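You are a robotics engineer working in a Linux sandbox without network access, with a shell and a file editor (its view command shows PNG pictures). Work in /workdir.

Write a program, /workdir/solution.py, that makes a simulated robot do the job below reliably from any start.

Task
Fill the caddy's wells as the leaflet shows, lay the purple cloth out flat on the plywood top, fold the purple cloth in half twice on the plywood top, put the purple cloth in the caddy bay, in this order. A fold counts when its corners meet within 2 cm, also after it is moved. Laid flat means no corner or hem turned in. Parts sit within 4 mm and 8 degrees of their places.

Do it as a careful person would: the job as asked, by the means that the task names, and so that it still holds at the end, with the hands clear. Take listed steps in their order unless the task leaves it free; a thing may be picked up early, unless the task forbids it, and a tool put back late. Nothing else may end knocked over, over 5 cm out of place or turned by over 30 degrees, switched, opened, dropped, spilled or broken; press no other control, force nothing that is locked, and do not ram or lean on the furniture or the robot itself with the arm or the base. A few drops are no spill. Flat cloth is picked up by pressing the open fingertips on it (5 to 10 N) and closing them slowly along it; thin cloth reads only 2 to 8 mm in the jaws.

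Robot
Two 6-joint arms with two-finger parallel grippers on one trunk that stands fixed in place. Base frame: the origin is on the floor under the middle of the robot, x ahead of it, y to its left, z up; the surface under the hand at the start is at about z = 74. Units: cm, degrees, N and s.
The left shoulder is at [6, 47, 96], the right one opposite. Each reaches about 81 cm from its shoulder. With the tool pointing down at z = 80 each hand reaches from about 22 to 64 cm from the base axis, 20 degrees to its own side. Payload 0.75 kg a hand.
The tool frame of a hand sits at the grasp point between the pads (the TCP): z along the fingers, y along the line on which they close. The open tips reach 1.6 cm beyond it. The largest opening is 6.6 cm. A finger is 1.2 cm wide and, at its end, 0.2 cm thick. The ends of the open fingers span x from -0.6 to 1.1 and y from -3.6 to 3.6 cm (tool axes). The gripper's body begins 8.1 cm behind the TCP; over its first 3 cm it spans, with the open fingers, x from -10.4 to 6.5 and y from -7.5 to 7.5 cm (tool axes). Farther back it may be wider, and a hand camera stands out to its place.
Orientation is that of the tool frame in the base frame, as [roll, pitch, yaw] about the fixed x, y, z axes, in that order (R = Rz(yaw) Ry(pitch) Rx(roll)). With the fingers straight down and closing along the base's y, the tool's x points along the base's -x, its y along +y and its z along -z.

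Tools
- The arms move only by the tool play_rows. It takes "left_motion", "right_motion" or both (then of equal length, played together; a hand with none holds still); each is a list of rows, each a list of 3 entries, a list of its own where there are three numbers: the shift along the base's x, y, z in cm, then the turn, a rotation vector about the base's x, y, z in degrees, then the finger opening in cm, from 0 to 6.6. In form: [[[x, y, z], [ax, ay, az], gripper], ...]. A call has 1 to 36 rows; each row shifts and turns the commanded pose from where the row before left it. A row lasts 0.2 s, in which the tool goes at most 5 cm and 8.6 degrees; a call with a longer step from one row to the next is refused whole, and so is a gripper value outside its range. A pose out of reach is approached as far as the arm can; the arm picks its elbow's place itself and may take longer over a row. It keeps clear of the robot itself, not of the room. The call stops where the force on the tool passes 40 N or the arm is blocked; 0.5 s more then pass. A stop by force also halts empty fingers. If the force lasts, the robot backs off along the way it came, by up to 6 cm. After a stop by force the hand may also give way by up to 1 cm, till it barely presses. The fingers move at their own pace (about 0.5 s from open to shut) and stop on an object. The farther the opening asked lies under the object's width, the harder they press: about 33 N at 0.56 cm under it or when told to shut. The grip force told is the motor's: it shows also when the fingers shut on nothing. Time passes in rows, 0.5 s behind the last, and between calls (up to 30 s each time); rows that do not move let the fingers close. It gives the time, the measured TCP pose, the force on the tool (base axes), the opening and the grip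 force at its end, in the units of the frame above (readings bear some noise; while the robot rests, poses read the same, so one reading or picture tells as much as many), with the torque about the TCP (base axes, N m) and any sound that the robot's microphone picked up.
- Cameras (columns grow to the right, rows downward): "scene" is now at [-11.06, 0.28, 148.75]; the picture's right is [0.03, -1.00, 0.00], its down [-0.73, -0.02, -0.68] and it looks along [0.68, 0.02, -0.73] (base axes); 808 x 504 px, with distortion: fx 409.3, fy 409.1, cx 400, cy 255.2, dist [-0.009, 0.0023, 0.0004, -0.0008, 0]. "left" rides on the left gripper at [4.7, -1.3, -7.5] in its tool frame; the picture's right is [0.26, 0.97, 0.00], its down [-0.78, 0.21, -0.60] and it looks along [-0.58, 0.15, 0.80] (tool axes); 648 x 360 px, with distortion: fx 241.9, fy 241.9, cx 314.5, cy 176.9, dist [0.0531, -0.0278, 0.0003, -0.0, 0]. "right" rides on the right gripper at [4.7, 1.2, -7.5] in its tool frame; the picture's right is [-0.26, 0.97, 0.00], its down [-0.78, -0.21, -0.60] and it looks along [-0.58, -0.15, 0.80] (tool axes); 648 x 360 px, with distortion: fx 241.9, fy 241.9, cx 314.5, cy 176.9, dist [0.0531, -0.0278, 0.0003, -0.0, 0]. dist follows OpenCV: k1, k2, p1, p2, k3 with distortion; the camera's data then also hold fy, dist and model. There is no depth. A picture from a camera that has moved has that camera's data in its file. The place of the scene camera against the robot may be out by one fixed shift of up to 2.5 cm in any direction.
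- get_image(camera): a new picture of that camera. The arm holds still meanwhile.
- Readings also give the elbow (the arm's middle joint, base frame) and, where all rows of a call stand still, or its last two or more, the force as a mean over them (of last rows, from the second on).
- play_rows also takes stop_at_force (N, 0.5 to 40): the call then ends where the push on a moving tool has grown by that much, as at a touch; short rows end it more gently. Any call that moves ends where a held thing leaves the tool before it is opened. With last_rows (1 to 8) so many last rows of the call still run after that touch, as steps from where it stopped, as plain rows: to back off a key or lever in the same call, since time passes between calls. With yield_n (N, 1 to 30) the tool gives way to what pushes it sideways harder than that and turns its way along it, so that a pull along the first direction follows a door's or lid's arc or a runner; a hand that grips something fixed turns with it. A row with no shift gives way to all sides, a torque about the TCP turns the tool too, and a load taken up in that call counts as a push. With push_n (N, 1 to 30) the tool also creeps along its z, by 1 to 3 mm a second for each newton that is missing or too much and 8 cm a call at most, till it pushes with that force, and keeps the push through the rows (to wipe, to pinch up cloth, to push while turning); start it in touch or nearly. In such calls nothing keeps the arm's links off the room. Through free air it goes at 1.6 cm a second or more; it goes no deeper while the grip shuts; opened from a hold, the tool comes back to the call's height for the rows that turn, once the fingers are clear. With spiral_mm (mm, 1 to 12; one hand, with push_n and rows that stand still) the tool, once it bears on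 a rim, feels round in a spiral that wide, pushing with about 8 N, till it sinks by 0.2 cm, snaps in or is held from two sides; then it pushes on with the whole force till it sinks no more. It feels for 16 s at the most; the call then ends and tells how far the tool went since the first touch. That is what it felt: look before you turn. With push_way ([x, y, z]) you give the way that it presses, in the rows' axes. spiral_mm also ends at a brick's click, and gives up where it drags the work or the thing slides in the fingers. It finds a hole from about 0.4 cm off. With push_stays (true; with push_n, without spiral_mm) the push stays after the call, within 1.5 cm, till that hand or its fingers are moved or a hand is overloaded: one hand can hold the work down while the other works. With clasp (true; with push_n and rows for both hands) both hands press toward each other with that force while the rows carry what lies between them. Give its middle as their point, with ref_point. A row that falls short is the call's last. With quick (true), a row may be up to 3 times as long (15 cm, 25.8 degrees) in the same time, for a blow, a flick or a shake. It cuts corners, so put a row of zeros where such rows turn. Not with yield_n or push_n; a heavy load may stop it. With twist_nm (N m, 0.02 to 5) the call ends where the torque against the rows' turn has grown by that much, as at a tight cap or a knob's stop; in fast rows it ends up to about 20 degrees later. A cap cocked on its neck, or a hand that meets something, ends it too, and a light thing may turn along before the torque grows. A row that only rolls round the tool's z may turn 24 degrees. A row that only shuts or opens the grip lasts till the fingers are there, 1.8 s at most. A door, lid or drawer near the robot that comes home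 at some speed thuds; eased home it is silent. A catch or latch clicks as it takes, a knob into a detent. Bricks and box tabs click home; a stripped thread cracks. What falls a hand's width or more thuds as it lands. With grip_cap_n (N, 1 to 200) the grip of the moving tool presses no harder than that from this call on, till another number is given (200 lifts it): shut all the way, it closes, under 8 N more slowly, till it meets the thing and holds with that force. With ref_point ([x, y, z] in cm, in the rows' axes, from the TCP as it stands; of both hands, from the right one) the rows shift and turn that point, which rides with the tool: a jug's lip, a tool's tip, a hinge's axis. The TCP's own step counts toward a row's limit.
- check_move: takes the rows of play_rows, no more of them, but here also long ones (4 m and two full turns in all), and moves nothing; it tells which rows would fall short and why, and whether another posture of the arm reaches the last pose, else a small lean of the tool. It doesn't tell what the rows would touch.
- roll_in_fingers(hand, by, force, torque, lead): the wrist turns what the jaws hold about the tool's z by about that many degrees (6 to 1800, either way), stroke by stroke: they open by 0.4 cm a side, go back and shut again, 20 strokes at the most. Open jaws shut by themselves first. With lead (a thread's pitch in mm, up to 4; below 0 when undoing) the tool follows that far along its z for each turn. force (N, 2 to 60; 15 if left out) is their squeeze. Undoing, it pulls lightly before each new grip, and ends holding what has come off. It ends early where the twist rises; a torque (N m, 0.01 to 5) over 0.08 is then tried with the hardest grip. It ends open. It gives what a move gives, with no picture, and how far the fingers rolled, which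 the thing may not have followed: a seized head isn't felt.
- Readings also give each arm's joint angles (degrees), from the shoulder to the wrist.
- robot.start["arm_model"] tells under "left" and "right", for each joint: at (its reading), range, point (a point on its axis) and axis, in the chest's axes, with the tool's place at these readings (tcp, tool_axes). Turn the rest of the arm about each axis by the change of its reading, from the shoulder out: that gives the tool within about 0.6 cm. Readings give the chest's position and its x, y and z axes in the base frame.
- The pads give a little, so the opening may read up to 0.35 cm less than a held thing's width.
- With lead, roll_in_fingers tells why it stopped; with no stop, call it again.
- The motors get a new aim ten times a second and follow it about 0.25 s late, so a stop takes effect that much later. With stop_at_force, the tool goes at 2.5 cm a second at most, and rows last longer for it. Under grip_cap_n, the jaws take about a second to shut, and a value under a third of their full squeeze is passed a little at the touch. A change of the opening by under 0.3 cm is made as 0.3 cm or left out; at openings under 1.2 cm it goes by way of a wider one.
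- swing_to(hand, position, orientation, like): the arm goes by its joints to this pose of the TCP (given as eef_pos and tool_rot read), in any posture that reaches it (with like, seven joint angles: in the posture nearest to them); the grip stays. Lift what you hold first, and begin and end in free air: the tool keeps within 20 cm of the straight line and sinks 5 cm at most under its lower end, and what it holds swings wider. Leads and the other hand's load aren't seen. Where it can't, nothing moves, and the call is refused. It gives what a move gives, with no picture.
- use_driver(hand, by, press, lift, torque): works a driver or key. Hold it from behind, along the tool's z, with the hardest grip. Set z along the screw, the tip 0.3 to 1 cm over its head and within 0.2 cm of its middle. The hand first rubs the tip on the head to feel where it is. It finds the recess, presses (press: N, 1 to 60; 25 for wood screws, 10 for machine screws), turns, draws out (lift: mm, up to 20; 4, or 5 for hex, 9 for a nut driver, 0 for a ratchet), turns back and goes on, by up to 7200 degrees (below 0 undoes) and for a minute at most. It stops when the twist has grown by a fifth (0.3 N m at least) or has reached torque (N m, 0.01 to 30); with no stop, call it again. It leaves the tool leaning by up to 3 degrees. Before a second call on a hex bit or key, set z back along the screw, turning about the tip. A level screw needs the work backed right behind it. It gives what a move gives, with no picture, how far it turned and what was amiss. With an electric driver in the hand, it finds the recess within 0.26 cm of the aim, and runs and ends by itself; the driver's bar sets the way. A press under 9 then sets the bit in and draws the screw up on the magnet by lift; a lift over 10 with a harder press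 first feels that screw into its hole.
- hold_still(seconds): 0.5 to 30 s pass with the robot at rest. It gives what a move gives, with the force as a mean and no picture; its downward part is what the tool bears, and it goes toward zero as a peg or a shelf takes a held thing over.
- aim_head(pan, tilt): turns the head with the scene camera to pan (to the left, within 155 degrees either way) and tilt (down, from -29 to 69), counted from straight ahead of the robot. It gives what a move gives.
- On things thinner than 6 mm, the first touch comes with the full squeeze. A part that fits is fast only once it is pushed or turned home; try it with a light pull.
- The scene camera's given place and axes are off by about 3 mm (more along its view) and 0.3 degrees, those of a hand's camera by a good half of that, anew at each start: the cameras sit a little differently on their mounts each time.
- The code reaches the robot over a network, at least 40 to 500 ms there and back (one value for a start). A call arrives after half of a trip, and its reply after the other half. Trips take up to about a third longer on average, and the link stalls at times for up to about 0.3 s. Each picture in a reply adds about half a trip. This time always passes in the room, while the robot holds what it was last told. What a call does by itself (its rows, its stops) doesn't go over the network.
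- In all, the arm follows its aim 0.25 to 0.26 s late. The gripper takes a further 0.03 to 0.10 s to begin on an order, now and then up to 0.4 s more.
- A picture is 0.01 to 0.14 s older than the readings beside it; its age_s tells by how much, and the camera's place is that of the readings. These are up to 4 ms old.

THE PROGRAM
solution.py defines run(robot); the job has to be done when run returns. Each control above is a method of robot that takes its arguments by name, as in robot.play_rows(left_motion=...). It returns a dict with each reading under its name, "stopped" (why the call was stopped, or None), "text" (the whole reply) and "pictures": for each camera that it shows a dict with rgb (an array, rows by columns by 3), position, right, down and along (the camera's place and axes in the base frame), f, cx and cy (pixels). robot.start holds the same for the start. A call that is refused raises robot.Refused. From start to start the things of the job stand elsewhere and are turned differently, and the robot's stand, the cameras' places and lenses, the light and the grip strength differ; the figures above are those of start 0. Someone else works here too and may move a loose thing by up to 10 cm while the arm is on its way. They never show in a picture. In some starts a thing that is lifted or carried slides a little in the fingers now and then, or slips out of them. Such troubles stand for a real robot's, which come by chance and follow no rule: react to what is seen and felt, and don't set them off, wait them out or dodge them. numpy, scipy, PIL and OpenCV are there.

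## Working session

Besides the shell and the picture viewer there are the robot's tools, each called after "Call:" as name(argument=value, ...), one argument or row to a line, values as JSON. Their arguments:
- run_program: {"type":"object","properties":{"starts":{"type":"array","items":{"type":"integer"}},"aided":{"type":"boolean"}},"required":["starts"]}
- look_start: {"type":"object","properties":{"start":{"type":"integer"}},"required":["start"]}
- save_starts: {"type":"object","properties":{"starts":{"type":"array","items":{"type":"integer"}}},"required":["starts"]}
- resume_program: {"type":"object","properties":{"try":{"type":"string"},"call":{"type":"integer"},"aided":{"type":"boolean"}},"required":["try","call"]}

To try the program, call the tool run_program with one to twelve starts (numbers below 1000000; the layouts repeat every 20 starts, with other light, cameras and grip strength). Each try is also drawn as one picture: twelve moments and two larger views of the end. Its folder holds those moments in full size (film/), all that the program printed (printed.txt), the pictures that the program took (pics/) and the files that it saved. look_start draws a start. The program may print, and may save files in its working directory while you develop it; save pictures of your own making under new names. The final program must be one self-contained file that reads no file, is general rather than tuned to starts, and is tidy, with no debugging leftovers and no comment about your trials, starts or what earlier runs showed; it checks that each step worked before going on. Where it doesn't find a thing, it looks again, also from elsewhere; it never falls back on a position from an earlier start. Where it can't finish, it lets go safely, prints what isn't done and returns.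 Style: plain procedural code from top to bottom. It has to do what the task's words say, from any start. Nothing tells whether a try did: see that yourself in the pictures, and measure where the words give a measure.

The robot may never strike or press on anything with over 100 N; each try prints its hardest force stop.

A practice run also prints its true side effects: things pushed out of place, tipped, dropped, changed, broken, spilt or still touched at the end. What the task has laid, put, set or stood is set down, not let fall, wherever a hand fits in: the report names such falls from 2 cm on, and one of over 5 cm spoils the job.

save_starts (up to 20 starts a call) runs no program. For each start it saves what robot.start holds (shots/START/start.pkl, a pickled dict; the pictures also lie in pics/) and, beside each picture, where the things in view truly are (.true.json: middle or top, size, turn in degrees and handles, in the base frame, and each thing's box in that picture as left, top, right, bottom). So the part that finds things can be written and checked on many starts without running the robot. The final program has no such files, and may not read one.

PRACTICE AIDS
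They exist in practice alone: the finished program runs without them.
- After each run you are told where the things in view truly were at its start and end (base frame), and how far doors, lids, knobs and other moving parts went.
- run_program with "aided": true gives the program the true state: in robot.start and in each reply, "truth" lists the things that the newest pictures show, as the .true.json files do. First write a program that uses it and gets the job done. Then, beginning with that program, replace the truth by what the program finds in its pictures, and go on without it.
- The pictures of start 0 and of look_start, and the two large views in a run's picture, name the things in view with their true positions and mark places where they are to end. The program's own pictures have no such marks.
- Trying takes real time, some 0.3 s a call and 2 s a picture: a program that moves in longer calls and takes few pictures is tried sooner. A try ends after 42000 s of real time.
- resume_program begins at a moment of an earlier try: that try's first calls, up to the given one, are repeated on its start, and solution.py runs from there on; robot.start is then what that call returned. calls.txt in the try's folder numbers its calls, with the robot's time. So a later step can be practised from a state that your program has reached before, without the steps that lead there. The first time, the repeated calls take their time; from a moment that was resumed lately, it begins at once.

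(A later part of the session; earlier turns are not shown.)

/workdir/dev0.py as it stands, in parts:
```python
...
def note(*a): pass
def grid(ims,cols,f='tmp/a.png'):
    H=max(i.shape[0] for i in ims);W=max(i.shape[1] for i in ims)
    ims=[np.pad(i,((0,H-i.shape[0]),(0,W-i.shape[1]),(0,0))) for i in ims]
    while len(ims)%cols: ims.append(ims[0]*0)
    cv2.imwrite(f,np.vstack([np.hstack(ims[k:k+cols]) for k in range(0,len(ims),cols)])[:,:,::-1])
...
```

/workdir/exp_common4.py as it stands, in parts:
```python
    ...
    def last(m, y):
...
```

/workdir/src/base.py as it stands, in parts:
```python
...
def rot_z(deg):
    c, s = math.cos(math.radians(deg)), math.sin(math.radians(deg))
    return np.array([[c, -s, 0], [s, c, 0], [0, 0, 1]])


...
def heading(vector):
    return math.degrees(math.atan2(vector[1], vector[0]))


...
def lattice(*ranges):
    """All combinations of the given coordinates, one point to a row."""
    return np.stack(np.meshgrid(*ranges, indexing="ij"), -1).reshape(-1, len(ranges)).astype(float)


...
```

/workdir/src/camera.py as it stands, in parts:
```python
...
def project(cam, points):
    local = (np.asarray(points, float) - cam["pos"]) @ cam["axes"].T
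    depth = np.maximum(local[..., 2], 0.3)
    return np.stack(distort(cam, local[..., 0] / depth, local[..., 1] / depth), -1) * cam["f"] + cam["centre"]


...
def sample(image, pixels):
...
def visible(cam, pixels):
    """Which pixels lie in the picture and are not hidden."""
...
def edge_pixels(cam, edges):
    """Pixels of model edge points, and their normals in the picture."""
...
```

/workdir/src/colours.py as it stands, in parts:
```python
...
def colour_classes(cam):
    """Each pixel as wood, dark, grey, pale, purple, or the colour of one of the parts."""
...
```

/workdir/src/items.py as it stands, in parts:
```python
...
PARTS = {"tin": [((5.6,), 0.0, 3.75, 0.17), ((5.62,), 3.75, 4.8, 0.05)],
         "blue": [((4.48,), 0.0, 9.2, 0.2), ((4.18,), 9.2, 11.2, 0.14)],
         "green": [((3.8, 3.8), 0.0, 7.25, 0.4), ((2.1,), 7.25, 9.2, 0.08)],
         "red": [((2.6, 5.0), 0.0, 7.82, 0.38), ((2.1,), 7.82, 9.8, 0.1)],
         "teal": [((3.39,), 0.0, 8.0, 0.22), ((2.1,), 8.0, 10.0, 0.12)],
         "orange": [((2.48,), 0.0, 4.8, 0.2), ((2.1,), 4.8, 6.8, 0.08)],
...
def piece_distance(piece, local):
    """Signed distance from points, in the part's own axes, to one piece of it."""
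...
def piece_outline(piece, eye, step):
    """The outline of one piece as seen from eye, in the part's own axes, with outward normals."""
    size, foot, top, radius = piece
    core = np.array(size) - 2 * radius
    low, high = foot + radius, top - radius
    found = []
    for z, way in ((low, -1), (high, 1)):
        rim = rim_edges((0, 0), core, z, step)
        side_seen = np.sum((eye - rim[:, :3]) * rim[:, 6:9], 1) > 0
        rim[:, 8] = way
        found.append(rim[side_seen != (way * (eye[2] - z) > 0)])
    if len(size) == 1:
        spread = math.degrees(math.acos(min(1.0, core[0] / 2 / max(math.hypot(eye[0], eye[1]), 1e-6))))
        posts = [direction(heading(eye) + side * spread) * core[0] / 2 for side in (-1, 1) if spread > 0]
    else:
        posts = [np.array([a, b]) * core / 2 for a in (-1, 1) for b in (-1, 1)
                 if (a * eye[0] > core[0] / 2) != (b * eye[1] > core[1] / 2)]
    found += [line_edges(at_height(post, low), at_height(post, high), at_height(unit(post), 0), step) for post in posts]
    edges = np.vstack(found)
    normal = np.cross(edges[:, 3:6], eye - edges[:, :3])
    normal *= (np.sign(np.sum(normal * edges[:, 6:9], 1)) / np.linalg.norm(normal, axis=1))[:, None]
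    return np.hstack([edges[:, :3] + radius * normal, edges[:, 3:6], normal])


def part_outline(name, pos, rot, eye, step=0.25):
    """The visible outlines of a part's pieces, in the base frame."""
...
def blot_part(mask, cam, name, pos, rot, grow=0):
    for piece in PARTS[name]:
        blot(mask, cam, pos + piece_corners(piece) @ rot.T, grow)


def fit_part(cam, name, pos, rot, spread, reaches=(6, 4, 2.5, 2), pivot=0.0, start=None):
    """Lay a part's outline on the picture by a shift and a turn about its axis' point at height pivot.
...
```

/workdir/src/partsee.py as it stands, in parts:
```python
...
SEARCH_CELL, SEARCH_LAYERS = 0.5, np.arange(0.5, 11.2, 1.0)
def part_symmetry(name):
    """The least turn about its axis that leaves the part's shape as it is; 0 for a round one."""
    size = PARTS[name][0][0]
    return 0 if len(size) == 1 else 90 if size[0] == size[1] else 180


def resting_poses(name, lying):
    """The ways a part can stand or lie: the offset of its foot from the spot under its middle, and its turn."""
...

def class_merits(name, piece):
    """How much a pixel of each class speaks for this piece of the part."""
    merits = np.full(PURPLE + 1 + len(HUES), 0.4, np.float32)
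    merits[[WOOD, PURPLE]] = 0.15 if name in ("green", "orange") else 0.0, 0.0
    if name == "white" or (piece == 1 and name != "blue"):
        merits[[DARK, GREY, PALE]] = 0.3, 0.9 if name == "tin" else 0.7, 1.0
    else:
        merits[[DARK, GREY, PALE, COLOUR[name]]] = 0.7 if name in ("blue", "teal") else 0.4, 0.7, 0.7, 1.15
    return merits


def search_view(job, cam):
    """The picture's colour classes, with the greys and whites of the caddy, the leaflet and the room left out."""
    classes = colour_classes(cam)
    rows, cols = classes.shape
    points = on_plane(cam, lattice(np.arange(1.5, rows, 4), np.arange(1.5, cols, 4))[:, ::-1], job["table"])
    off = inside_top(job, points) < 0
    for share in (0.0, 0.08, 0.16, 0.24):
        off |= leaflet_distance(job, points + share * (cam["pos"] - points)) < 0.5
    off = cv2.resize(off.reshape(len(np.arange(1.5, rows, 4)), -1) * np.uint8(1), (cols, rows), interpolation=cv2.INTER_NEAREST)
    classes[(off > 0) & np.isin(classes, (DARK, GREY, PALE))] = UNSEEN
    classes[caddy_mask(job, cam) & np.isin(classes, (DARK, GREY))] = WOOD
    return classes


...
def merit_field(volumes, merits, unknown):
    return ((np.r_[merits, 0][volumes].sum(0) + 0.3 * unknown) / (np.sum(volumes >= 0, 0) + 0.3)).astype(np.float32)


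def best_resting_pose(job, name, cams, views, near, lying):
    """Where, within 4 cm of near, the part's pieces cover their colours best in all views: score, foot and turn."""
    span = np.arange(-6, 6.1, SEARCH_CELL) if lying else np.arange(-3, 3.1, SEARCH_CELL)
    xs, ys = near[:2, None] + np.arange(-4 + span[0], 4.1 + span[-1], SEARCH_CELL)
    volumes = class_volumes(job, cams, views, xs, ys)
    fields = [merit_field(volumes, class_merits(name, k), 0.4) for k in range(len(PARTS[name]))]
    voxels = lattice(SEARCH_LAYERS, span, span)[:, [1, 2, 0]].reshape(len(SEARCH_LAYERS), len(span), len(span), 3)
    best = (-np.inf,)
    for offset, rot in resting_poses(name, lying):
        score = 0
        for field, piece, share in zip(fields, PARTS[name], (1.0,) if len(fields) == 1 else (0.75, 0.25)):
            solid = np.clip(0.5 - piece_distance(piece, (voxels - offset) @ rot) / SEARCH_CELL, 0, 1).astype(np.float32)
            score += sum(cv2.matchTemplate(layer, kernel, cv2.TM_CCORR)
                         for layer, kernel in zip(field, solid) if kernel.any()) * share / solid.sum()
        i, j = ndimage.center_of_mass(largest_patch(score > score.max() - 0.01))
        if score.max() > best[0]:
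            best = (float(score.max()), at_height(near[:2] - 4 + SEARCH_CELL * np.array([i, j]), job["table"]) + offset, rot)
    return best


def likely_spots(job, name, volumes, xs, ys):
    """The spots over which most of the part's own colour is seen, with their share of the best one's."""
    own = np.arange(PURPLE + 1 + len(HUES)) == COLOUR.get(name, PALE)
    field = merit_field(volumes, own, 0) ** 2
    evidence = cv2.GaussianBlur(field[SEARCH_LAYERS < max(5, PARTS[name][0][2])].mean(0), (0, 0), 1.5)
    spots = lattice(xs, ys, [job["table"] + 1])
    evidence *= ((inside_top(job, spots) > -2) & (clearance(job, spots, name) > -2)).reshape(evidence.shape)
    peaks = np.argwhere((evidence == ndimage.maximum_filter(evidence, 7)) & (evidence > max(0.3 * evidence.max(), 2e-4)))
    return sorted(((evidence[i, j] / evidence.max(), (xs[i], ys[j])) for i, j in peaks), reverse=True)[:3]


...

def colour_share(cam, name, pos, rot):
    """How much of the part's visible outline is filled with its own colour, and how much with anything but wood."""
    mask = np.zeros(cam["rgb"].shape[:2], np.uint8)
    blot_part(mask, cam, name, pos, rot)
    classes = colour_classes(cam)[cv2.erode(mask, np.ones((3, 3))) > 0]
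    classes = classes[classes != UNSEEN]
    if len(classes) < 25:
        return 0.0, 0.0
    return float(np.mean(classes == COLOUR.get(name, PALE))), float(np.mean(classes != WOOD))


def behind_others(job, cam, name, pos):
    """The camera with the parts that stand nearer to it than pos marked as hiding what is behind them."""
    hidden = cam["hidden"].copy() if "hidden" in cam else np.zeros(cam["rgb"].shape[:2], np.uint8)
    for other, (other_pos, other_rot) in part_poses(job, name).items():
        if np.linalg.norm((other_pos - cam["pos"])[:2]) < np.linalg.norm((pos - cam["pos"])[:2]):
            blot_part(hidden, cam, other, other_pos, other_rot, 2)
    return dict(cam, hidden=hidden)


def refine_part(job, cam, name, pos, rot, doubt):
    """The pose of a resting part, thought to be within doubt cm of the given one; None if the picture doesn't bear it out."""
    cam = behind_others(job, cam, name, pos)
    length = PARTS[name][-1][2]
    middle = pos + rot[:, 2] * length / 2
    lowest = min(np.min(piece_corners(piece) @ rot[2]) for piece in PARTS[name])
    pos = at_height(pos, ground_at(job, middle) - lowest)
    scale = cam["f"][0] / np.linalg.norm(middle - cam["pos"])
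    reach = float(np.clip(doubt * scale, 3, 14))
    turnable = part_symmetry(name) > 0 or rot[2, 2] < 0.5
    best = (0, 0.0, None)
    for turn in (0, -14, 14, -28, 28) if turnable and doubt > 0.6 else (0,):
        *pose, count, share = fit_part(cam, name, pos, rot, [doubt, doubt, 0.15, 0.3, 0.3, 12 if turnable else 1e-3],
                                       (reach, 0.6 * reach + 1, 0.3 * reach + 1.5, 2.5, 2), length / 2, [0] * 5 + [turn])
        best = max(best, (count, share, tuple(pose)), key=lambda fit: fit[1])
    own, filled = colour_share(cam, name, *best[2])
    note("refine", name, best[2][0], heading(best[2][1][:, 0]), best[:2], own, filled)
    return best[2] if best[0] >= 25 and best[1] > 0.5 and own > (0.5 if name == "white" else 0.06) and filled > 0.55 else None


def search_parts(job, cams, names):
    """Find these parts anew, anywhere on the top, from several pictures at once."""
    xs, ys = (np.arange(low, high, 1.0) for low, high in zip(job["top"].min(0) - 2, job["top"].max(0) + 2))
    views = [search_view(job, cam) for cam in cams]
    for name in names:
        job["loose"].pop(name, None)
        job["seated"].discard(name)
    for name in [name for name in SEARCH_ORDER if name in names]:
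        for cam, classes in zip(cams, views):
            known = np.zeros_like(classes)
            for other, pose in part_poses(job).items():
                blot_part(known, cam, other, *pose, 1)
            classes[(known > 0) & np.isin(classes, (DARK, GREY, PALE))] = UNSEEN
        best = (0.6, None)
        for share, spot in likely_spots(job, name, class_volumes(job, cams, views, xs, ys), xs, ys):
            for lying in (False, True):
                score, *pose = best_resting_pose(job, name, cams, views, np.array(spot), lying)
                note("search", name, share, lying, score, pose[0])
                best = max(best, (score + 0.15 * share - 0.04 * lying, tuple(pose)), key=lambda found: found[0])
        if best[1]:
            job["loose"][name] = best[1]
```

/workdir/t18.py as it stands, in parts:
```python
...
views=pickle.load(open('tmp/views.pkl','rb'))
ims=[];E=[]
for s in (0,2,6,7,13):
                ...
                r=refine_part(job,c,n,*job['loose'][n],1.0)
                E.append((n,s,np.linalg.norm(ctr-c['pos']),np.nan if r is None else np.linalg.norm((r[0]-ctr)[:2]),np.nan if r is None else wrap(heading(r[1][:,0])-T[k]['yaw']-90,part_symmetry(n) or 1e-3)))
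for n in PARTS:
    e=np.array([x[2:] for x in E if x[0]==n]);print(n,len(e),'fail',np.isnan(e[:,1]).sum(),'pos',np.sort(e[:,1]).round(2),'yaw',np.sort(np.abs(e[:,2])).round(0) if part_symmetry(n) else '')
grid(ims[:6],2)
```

View /workdir/tmp/a.png

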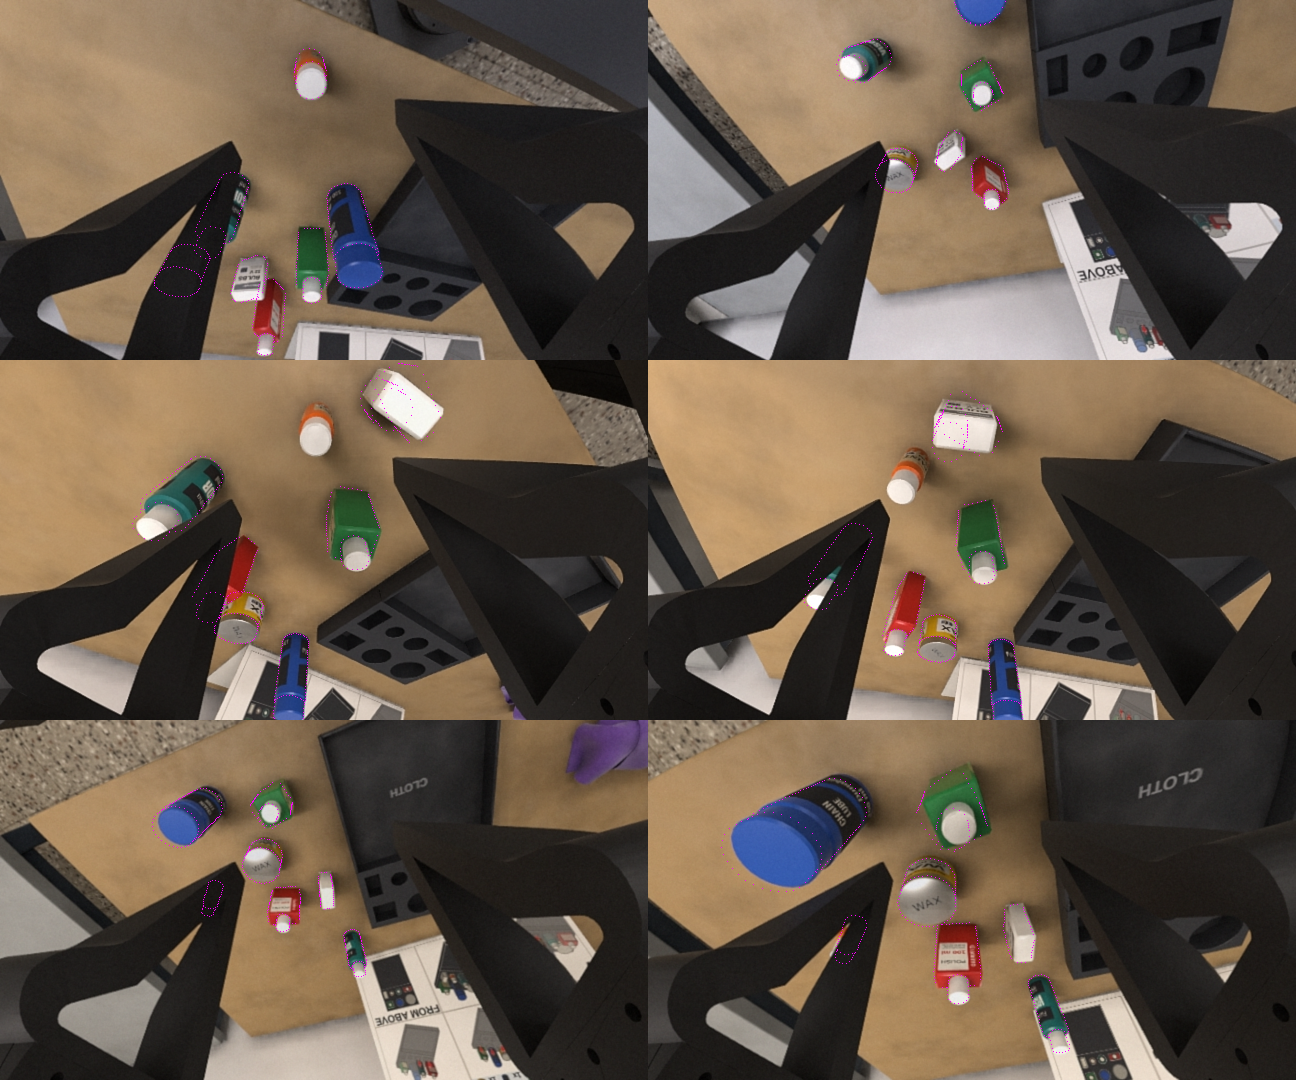

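```bash
cd /workdir; python3 - <<'E'
s=open('/workdir/src/partsee.py').read()
a=s.index('    fields = [merit_field(volumes, class_merits');b=s.index('        i, j = ndimage.center_of_mass')
s=s[:a]+'''    fields = [merit_field(volumes, class_merits(name, k), 0.4) for k in range(len(PARTS[name]))]
    own = merit_field(volumes, own_colour(name), 0)
    voxels = lattice(SEARCH_LAYERS, span, span)[:, [1, 2, 0]].reshape(len(SEARCH_LAYERS), len(span), len(span), 3)
    best = (-np.inf,)
    for offset, rot in resting_poses(name, lying):
        solids = [np.clip(0.5 - piece_distance(piece, (voxels - offset) @ rot) / SEARCH_CELL, 0, 1).astype(np.float32)
                  for piece in PARTS[name]]
        score = np.average([mean_within(*pair) for pair in zip(fields, solids)], 0, (3, 1)[:len(solids)])
        score += 0.3 * np.minimum(mean_within(own, solids[0]) / (0.08 if name == "tin" else 0.16), 1)
'''+s[b:]
s=s.replace('''def best_resting_pose''','''def mean_within(field, solid):
    """The field's mean inside a solid, for each place of the solid on the top."""
    return sum(cv2.matchTemplate(layer, kernel, cv2.TM_CCORR) for layer, kernel in zip(field, solid) if kernel.any()) / solid.sum()


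def best_resting_pose''')
s=s.replace('''def class_merits''','''def own_colour(name):
    return np.arange(PURPLE + 1 + len(HUES)) == COLOUR.get(name, PALE)


def class_merits''')
s=s.replace('''    own = np.arange(PURPLE + 1 + len(HUES)) == COLOUR.get(name, PALE)
    field = merit_field(volumes, own, 0) ** 2
''','''    field = merit_field(volumes, own_colour(name), 0) ** 2
''')
s=s.replace('''        merits[[DARK, GREY, PALE, COLOUR[name]]] = 0.7 if name in ("blue", "teal") else 0.4, 0.7, 0.7, 1.15
''','''        merits[[DARK, GREY, PALE, COLOUR[name]]] = 0.75 if name in ("blue", "teal") else 0.4, 0.7, 0.7, 1.0
''').replace("best = (0.6, None)","best = (0.72, None)").replace("0.04 * lying","0.06 * lying")
open('/workdir/src/partsee.py','w').write(s)
E
python3 t17.py | grep "^   "; sed -i 's/^views=/import builtins\nLOG=[]\ndev0.note=lambda *a:LOG.append(a)\nviews=/; s/^grid(ims/for a in LOG:\n    if a[0]=="refine" and a[1] in ("tin","orange") and (a[4][1]<.55 or a[5]<.08 or a[6]<.6): print(a[1],a[4][0],np.round([a[4][1],a[5],a[6]],2),end=" | ")\ngrid(ims/' t18.py; python3 t18.py | cut -c1-1500
```

```text
     [('tin', 0.5, ''), ('blue', 0.8, ''), ('green', 4.2, ''), ('red', 0.3, ''), ('teal', 0.4, ''), ('orange', 0.9, ''), ('white', 2.1, '')]
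     [('tin', 1.0, ''), ('blue', 1.4, ''), ('green', 1.1, ''), ('red', 0.1, ''), ('teal', 0.6, ''), ('orange', 1.1, ''), ('white', 0.4, '')]
     [('tin', 0.9, ''), ('blue', 1.6, ''), ('green', 0.8, ''), ('red', 0.3, ''), ('teal', 0.5, ''), ('orange', 0.7, ''), ('white', 0.3, '')]
     [('tin', 0.4, ''), ('blue', 0.7, ''), ('green', 0.5, ''), ('red', 0.4, ''), ('teal', 0.4, ''), ('orange', 1.0, ''), ('white', 0.7, '')]
     [('tin', 0.6, ''), ('blue', 1.5, ''), ('green', 0.3, ''), ('red', 0.3, ''), ('teal', 0.1, ''), ('orange', 0.4, ''), ('white', 0.4, '')]
     [('tin', 0.5, ''), ('blue', 0.5, ''), ('green', 1.1, ''), ('red', 0.3, ''), ('teal', 0.3, ''), ('orange', 0.5, ''), ('white', 0.2, '')]
     [('tin', 0.1, ''), ('blue', 0.6, ''), ('green', 0.6, ''), ('red', 0.3, ''), ('teal', 0.2, ''), ('orange', 0.3, ''), ('white', 0.7, '')]
     [('tin', 0.7, ''), ('blue', 1.2, ''), ('green', 1.3, ''), ('red', 0.3, ''), ('teal', 0.5, ''), ('orange', 1.0, ''), ('white', 0.8, '')]
     [('tin', 0.7, ''), ('blue', 1.6, ''), ('green', 0.4, ''), ('red', 0.2, ''), ('teal', 0.2, ''), ('orange', 0.3, ''), ('white', 0.4, '')]
     [('tin', 0.6, ''), ('blue', 2.5, ''), ('green', 0.8, ''), ('red', 0.3, ''), ('teal', 0.5, ''), ('orange', 1.1, ''), ('white', 0.3, '')]
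     [('tin', 0.5, ''), ('blue', 1.3, ''), ('green', 0.7, ''), ('red', 0.3, ''), ('teal', 1.0, ''), ('orange', None), ('white', 0.4, '')]
     [('tin', 0.8, ''), ('blue', 1.0, ''), ('green', 0.5, ''), ('red', 0.1, ''), ('teal', 0.7, ''), ('orange', 1.4, ''), ('white', 0.4, '')]
0 30 28 (array([0.01, 0.04], dtype=float32), np.float64(110.28669357299805)) 8.054776890666378
     1.8 [('tin', 0.6, ''), ('blue', 0.2, ''), ('green', 0.3, ''), ('red', 0.1, ''), ('teal', 0.3, ''), ('orange', 0.2, ''), ('white', 0.4, '')]
2 30 28 (array([ 0.05, -0.04], dtype=float32), np.float64(113.73169708251953)) 7.823796034725136
     1.9 [('tin', 0.3, ''), ('blue', 0.4, ''), ('green', 0.3, ''), ('red', 0.2, ''), ('teal', 0.3, ''), ('orange', 0.3, ''), ('white', 0.0, '')]
6 30 27 (array([ 0.06, -0.06], dtype=float32), np.float64(112.06426239013672)) 6.605040076402907
     1.7 [('tin', 0.4, ''), ('blue', 0.7, ''), ('green', 0.3, ''), ('red', 0.2, ''), ('teal', 0.3, ''), ('orange', 1.3, ''), ('white', 0.3, '')]
7 30 29 (array([ 0.02, -0.06], dtype=float32), np.float64(123.93634033203125)) 7.815571936321254
     2.2 [('tin', 0.9, ''), ('blue', 0.3, ''), ('green', 0.6, ''), ('red', 0.3, ''), ('teal', 0.2, ''), ('orange', 0.1, ''), ('white', 0.7, '')]
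13 30 29 (array([-0.01,  0.03], dtype=float32), np.float64(112.77886962890625)) 6.269586977196757
     2.0 [('tin', 0.7, ''), ('blue', 0.3, ''), ('green', 0.7, ''), ('red', 0.3, ''), ('teal', 0.1, ''), ('orange', 0.3, ''), ('white', 0.4, '')]
tin 20 fail 11 pos [0.04 0.04 0.12 0.19 0.35 0.4  0.51 0.97 1.08  nan  nan  nan  nan  nan  nan  nan  nan  nan  nan  nan] yaw 
blue 40 fail 0 pos [0.05 0.05 0.06 0.06 0.06 0.08 0.09 0.1  0.11 0.11 0.12 0.13 0.14 0.14 0.14 0.15 0.15 0.15 0.15 0.16 0.17 0.17 0.17 0.17 0.18 0.18 0.18 0.18 0.18 0.19 0.2  0.21 0.22 0.23 0.24 0.24 0.25 0.29 0.29
 0.31] yaw 
green 24 fail 0 pos [0.   0.02 0.02 0.02 0.02 0.03 0.03 0.03 0.04 0.04 0.05 0.06 0.06 0.06 0.06 0.07 0.07 0.08 0.11 0.15 0.15 0.17 0.17 0.19] yaw [0. 0. 0. 1. 1. 1. 1. 1. 1. 1. 1. 1. 1. 1. 1. 1. 1. 1. 1. 1. 1. 1. 2. 3.]
red 30 fail 0 pos [0.01 0.02 0.03 0.03 0.03 0.04 0.04 0.04 0.04 0.05 0.05 0.05 0.06 0.08 0.08 0.09 0.09 0.1  0.1  0.1  0.11 0.12 0.13 0.13 0.14 0.16 0.18 0.19 0.21 0.25] yaw [0. 0. 0. 0. 0. 0. 0. 0. 0. 0. 0. 1. 1. 1. 1. 1. 1. 1. 1. 1. 1. 1. 1. 2. 2. 2. 2. 2. 5. 7.]
teal 28 fail 0 pos [0.02 0.06 0.06 0.06 0.06 0.06 0.07 0.08 0.09 0.1  0.1  0.11 0.11 0.11 0.12 0.12 0.12 0.13 0.13 0.14 0.14 0.15 0.15 0.17 0.18 0.24 0.24 0.27] yaw 
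orange 15 fail 5 pos [0.06 0.08 0.09 0.09 0.11 0.11 0.12 0.13 0.15 0.23  nan  nan  nan  nan  nan] yaw 
white 25 fail 0 pos [0.04 0.05 0.05 0.05 0.06 0.06 0.07 0.08 0.08 0.08 0.09 0.09 0.11 0.11 0.11 0.11 0.12 0.12 0.12 0.12 0.13 0.15 0.15 0.2  0.25] yaw [0. 0. 0. 0. 0. 0. 0. 0. 0. 0. 0. 1. 1. 1. 1. 1. 1. 1. 1. 1. 1. 1. 1. 1. 1.]
tin 108 [0.86 0.   0.96] | tin 59 [0.44 0.12 0.81] | tin 46 [0.45 0.09 0.84] | tin 66 [0.5  0.11 0.82] | tin 60 [0.45 0.12 0.82] | tin 104 [0.9  0.05 0.94] | tin 66 [0.5  0.18 0.8 ] | tin 63 [0.57 0.08 0.77] | tin 95 [0.76 0.   0.96] | tin 70 [0.53 0.09 0.86] | orange 44 [0.49 0.15 0.7 ] | orange 39 [0.43 0.19 0.63] | orange 7 [0.08 0.18 0.63] | orange 50 [0.56 0.   0.67] | orange 11 [0.12 0.24 0.64] | tin 68 [0.51 0.15 0.81] | tin 108 [0.87 0.01 0.97] | tin 47 [0.36 0.07 0.85] | tin 61 [0.46 0.17 0.84] | 
```

```bash
cd /workdir; python3 - <<'E'
s=open('/workdir/src/partsee.py').read()
a=s.index('def colour_share');b=s.index('def behind_others')
s=s[:a]+'''def colour_shares(classes, cam, name, pos, rot):
    """How much of the part's visible outline is filled with its own colour, and how much with anything but wood."""
    mask = np.zeros_like(classes)
    blot_part(mask, cam, name, pos, rot)
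    classes = classes[(cv2.erode(mask, np.ones((3, 3))) > 0) & (classes != UNSEEN)]
    if len(classes) < 25:
        return 0.0, 0.0
    return float(np.mean(np.isin(classes, COLOUR.get(name, (GREY, PALE))))), float(np.mean(classes != WOOD))


def coarse_shift(cam, classes, name, pos, rot, doubt):
    """The shift on the top and the turn, within doubt, at which the part's outline meets the most edges."""
    image = np.dstack([np.log(cv2.GaussianBlur(cam["rgb"].astype(np.float32), (0, 0), 1.0) + 15),
                       cv2.GaussianBlur((classes == WOOD) * np.float32(1), (0, 0), 1.0)])
    steps = np.linspace(-doubt, doubt, 2 * int(doubt / 0.16) + 1)
    shifts = lattice(steps, steps, [0])
    middle = pos + rot[:, 2] * PARTS[name][-1][2] / 2
    turnable = part_symmetry(name) > 0 or rot[2, 2] < 0.5
    best = (-np.inf, np.zeros(6))
    for turn in np.arange(-3, 4) * min(10.0, 7 * doubt) if turnable else (0,):
        edges = part_outline(name, middle + rot_z(turn) @ (pos - middle), rot_z(turn) @ rot, cam["pos"], 0.35)
        normals = edge_pixels(cam, edges)[1]
        pixels = project(cam, edges[:, :3] + shifts[:, None])
        step = sample(image, pixels + 2 * normals) - sample(image, pixels - 2 * normals)
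        merit = np.minimum(np.linalg.norm(step[..., :3], axis=2) / 0.4, 1) + step[..., 3]
        score = np.mean(np.where(visible(cam, pixels), merit, 0.4), 1)
        if score.max() > best[0]:
            best = (score.max(), np.r_[shifts[np.argmax(score)], 0, 0, turn])
    return best[1]


'''+s[b:]
a=s.index('    scale = cam["f"][0]');b=s.index('def search_parts')
s=s[:a]+'''    classes = colour_classes(cam)
    spread = [doubt, doubt, 0.15, 0.3, 0.3, 20 if part_symmetry(name) or rot[2, 2] < 0.5 else 1e-3]
    pos, rot, count, share = fit_part(cam, name, pos, rot, spread, (4, 3, 2, 2), length / 2,
                                      coarse_shift(cam, classes, name, pos, rot, doubt))
    own, filled = colour_shares(classes, cam, name, pos, rot)
    note("refine", name, pos, heading(rot[:, 0]), (count, share), own, filled)
    coloured = own > 0.55 if name == "white" else own > 0.04 or (share > 0.7 and name in ("tin", "orange"))
    return (pos, rot) if count >= 25 and share > 0.48 and filled > 0.55 and coloured else None


'''+s[b:]
open('/workdir/src/partsee.py','w').write(s)
E
sed -i 's/\*job\[.loose.\]\[n\],1.0)/*job["loose"][n],1.5)/' t18.py; time python3 t18.py | cut -c1-1500 | tail -9
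```

```text
tin 20 fail 2 pos [0.04 0.04 0.04 0.05 0.05 0.05 0.07 0.08 0.09 0.12 0.13 0.14 0.19 0.21 0.35 0.4  0.73 1.18  nan  nan] yaw 
blue 40 fail 0 pos [0.05 0.05 0.06 0.06 0.06 0.08 0.09 0.09 0.11 0.11 0.12 0.13 0.14 0.14 0.14 0.14 0.15 0.15 0.15 0.16 0.16 0.16 0.17 0.17 0.18 0.18 0.18 0.18 0.18 0.19 0.2  0.21 0.22 0.23 0.24 0.24 0.24 0.29 0.29
 0.31] yaw 
green 24 fail 0 pos [0.   0.02 0.02 0.02 0.02 0.03 0.03 0.03 0.04 0.04 0.05 0.06 0.06 0.07 0.07 0.08 0.08 0.11 0.11 0.14 0.15 0.17 0.17 0.19] yaw [0. 0. 0. 0. 1. 1. 1. 1. 1. 1. 1. 1. 1. 1. 1. 1. 1. 1. 1. 1. 1. 2. 3. 3.]
red 30 fail 0 pos [0.02 0.02 0.02 0.03 0.03 0.04 0.04 0.04 0.04 0.04 0.05 0.05 0.06 0.06 0.06 0.07 0.08 0.09 0.1  0.11 0.11 0.11 0.13 0.13 0.13 0.14 0.16 0.16 0.21 0.25] yaw [0. 0. 0. 0. 0. 0. 0. 0. 0. 0. 0. 0. 0. 0. 0. 1. 1. 1. 1. 1. 1. 1. 1. 1. 1. 2. 2. 2. 2. 2.]
teal 28 fail 0 pos [0.02 0.06 0.06 0.06 0.07 0.07 0.07 0.08 0.09 0.1  0.1  0.11 0.11 0.11 0.12 0.12 0.12 0.13 0.13 0.13 0.14 0.15 0.15 0.17 0.18 0.24 0.25 0.28] yaw 
orange 15 fail 0 pos [0.06 0.07 0.09 0.09 0.1  0.11 0.11 0.12 0.13 0.13 0.14 0.15 0.15 0.15 0.23] yaw 
white 25 fail 0 pos [0.04 0.05 0.05 0.05 0.06 0.07 0.08 0.08 0.08 0.08 0.09 0.09 0.11 0.11 0.11 0.11 0.11 0.12 0.12 0.13 0.13 0.15 0.15 0.2  0.25] yaw [0. 0. 0. 0. 0. 0. 0. 0. 0. 0. 0. 0. 1. 1. 1. 1. 1. 1. 1. 1. 1. 1. 1. 1. 1.]
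tin 106 [0.85 0.   0.96] | tin 65 [0.49 0.11 0.82] | tin 53 [0.55 0.15 0.83] | tin 105 [0.91 0.05 0.94] | tin 97 [0.78 0.   0.96] | tin 62 [0.47 0.08 0.87] | tin 108 [0.87 0.01 0.97] | tin 58 [0.44 0.17 0.84] | 
real	0m30.692s
user	0m32.535s
sys	0m1.032s
```

```bash
cd /workdir; python3 - <<'E'
s=open('t18.py').read()
s=s.replace("                E.append(","""                if n=='tin':
                    u=project(c,ctr);k6=260/ (9*c['f'][0]/np.linalg.norm(ctr-c['pos']));W=int(260/k6);im=cv2.resize(cv2.getRectSubPix(c['rgb'],(W,W),tuple(u.astype(float))),(260,260))
                    for p in project(c,fit_part.last[0][:,:3]): cv2.circle(im,tuple(((p-u)*260/W+130).round().astype(int).tolist()),1,(255,0,255),-1)
                    cv2.putText(im,'%s %.2f'%(r and round(np.linalg.norm((r[0]-ctr)[:2]),2),LOG[-1][4][1]),(3,14),0,.5,(0,0,0));tins.append(im)
                E.append(""").replace("ims=[];E=[]","ims=[];E=[];tins=[]").replace("grid(ims[:6],2)","grid(tins,5)")
open('t18.py','w').write(s)
E
python3 t18.py >/dev/null
```

```text
(no output)
```

View /workdir/tmp/a.png

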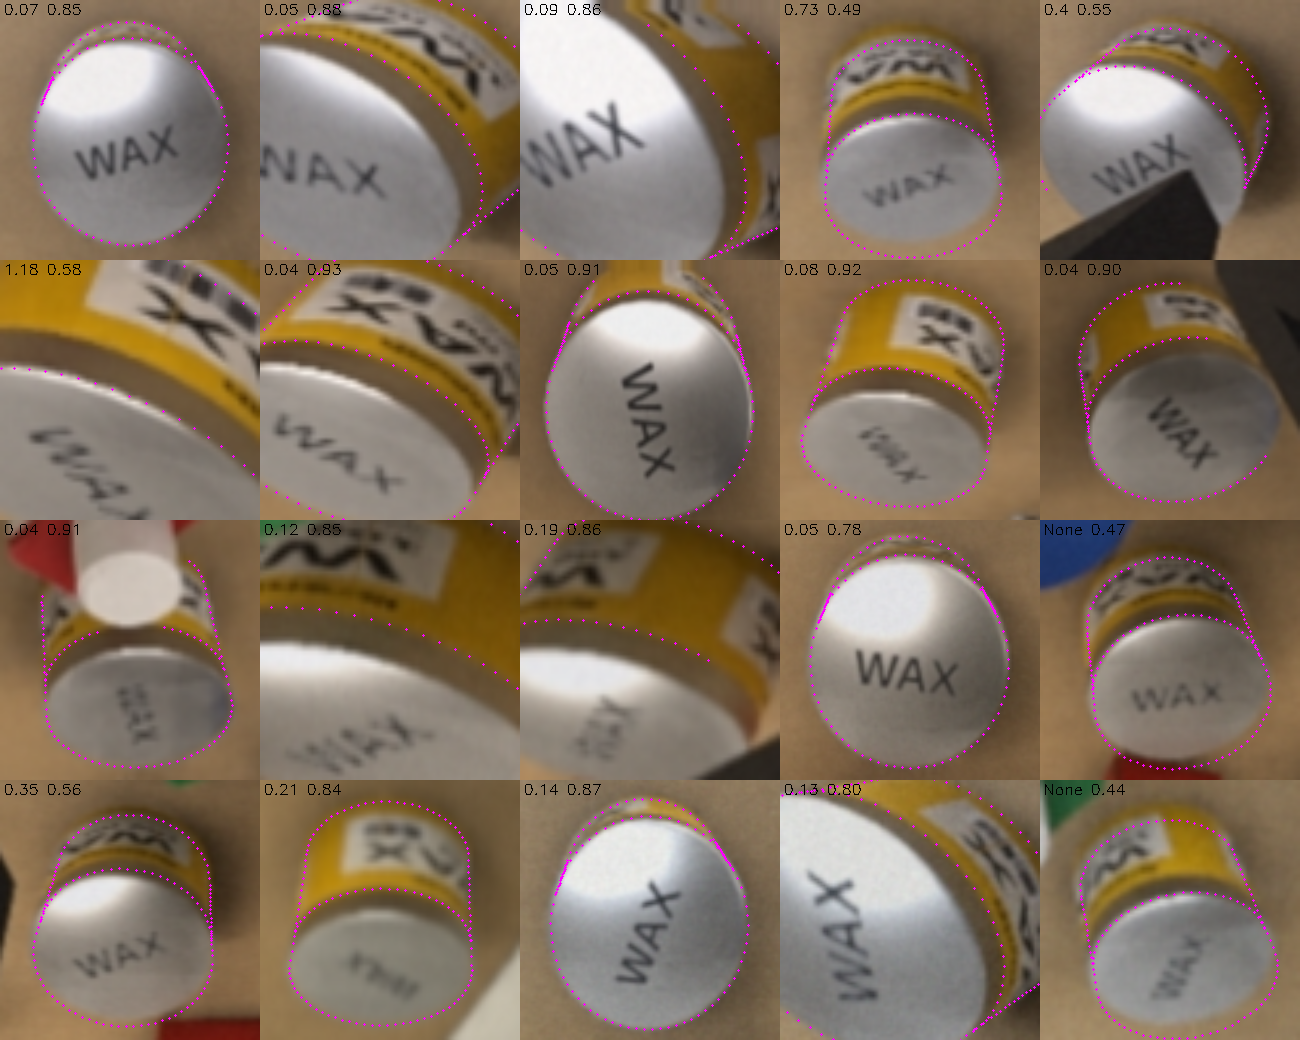

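```bash
cd /workdir; python3 - <<'E'
s=open('/workdir/src/items.py').read()
s=s.replace('''        found.append(rim[side_seen != (way * (eye[2] - z) > 0)])
''','''        found.append(rim[side_seen != (way * (eye[2] - z) > 0)])
    if radius < 0.06 and eye[2] > high:
        found.append(rim[side_seen] * [1, 1, 1, 1, 1, 1, 1, 1, -1])
''').replace("The outline of one piece as seen from eye, in the part's own axes, with outward normals.","The outline of one piece, and its top rim if that is sharp, as seen from eye, with outward normals.")
open('/workdir/src/items.py','w').write(s)
E
python3 t18.py | grep "^tin 20"
```

```text
tin 20 fail 0 pos [0.03 0.03 0.03 0.04 0.04 0.05 0.05 0.05 0.07 0.08 0.08 0.08 0.09 0.09 0.12 0.12 0.13 0.16 0.18 0.2 ] yaw 
```

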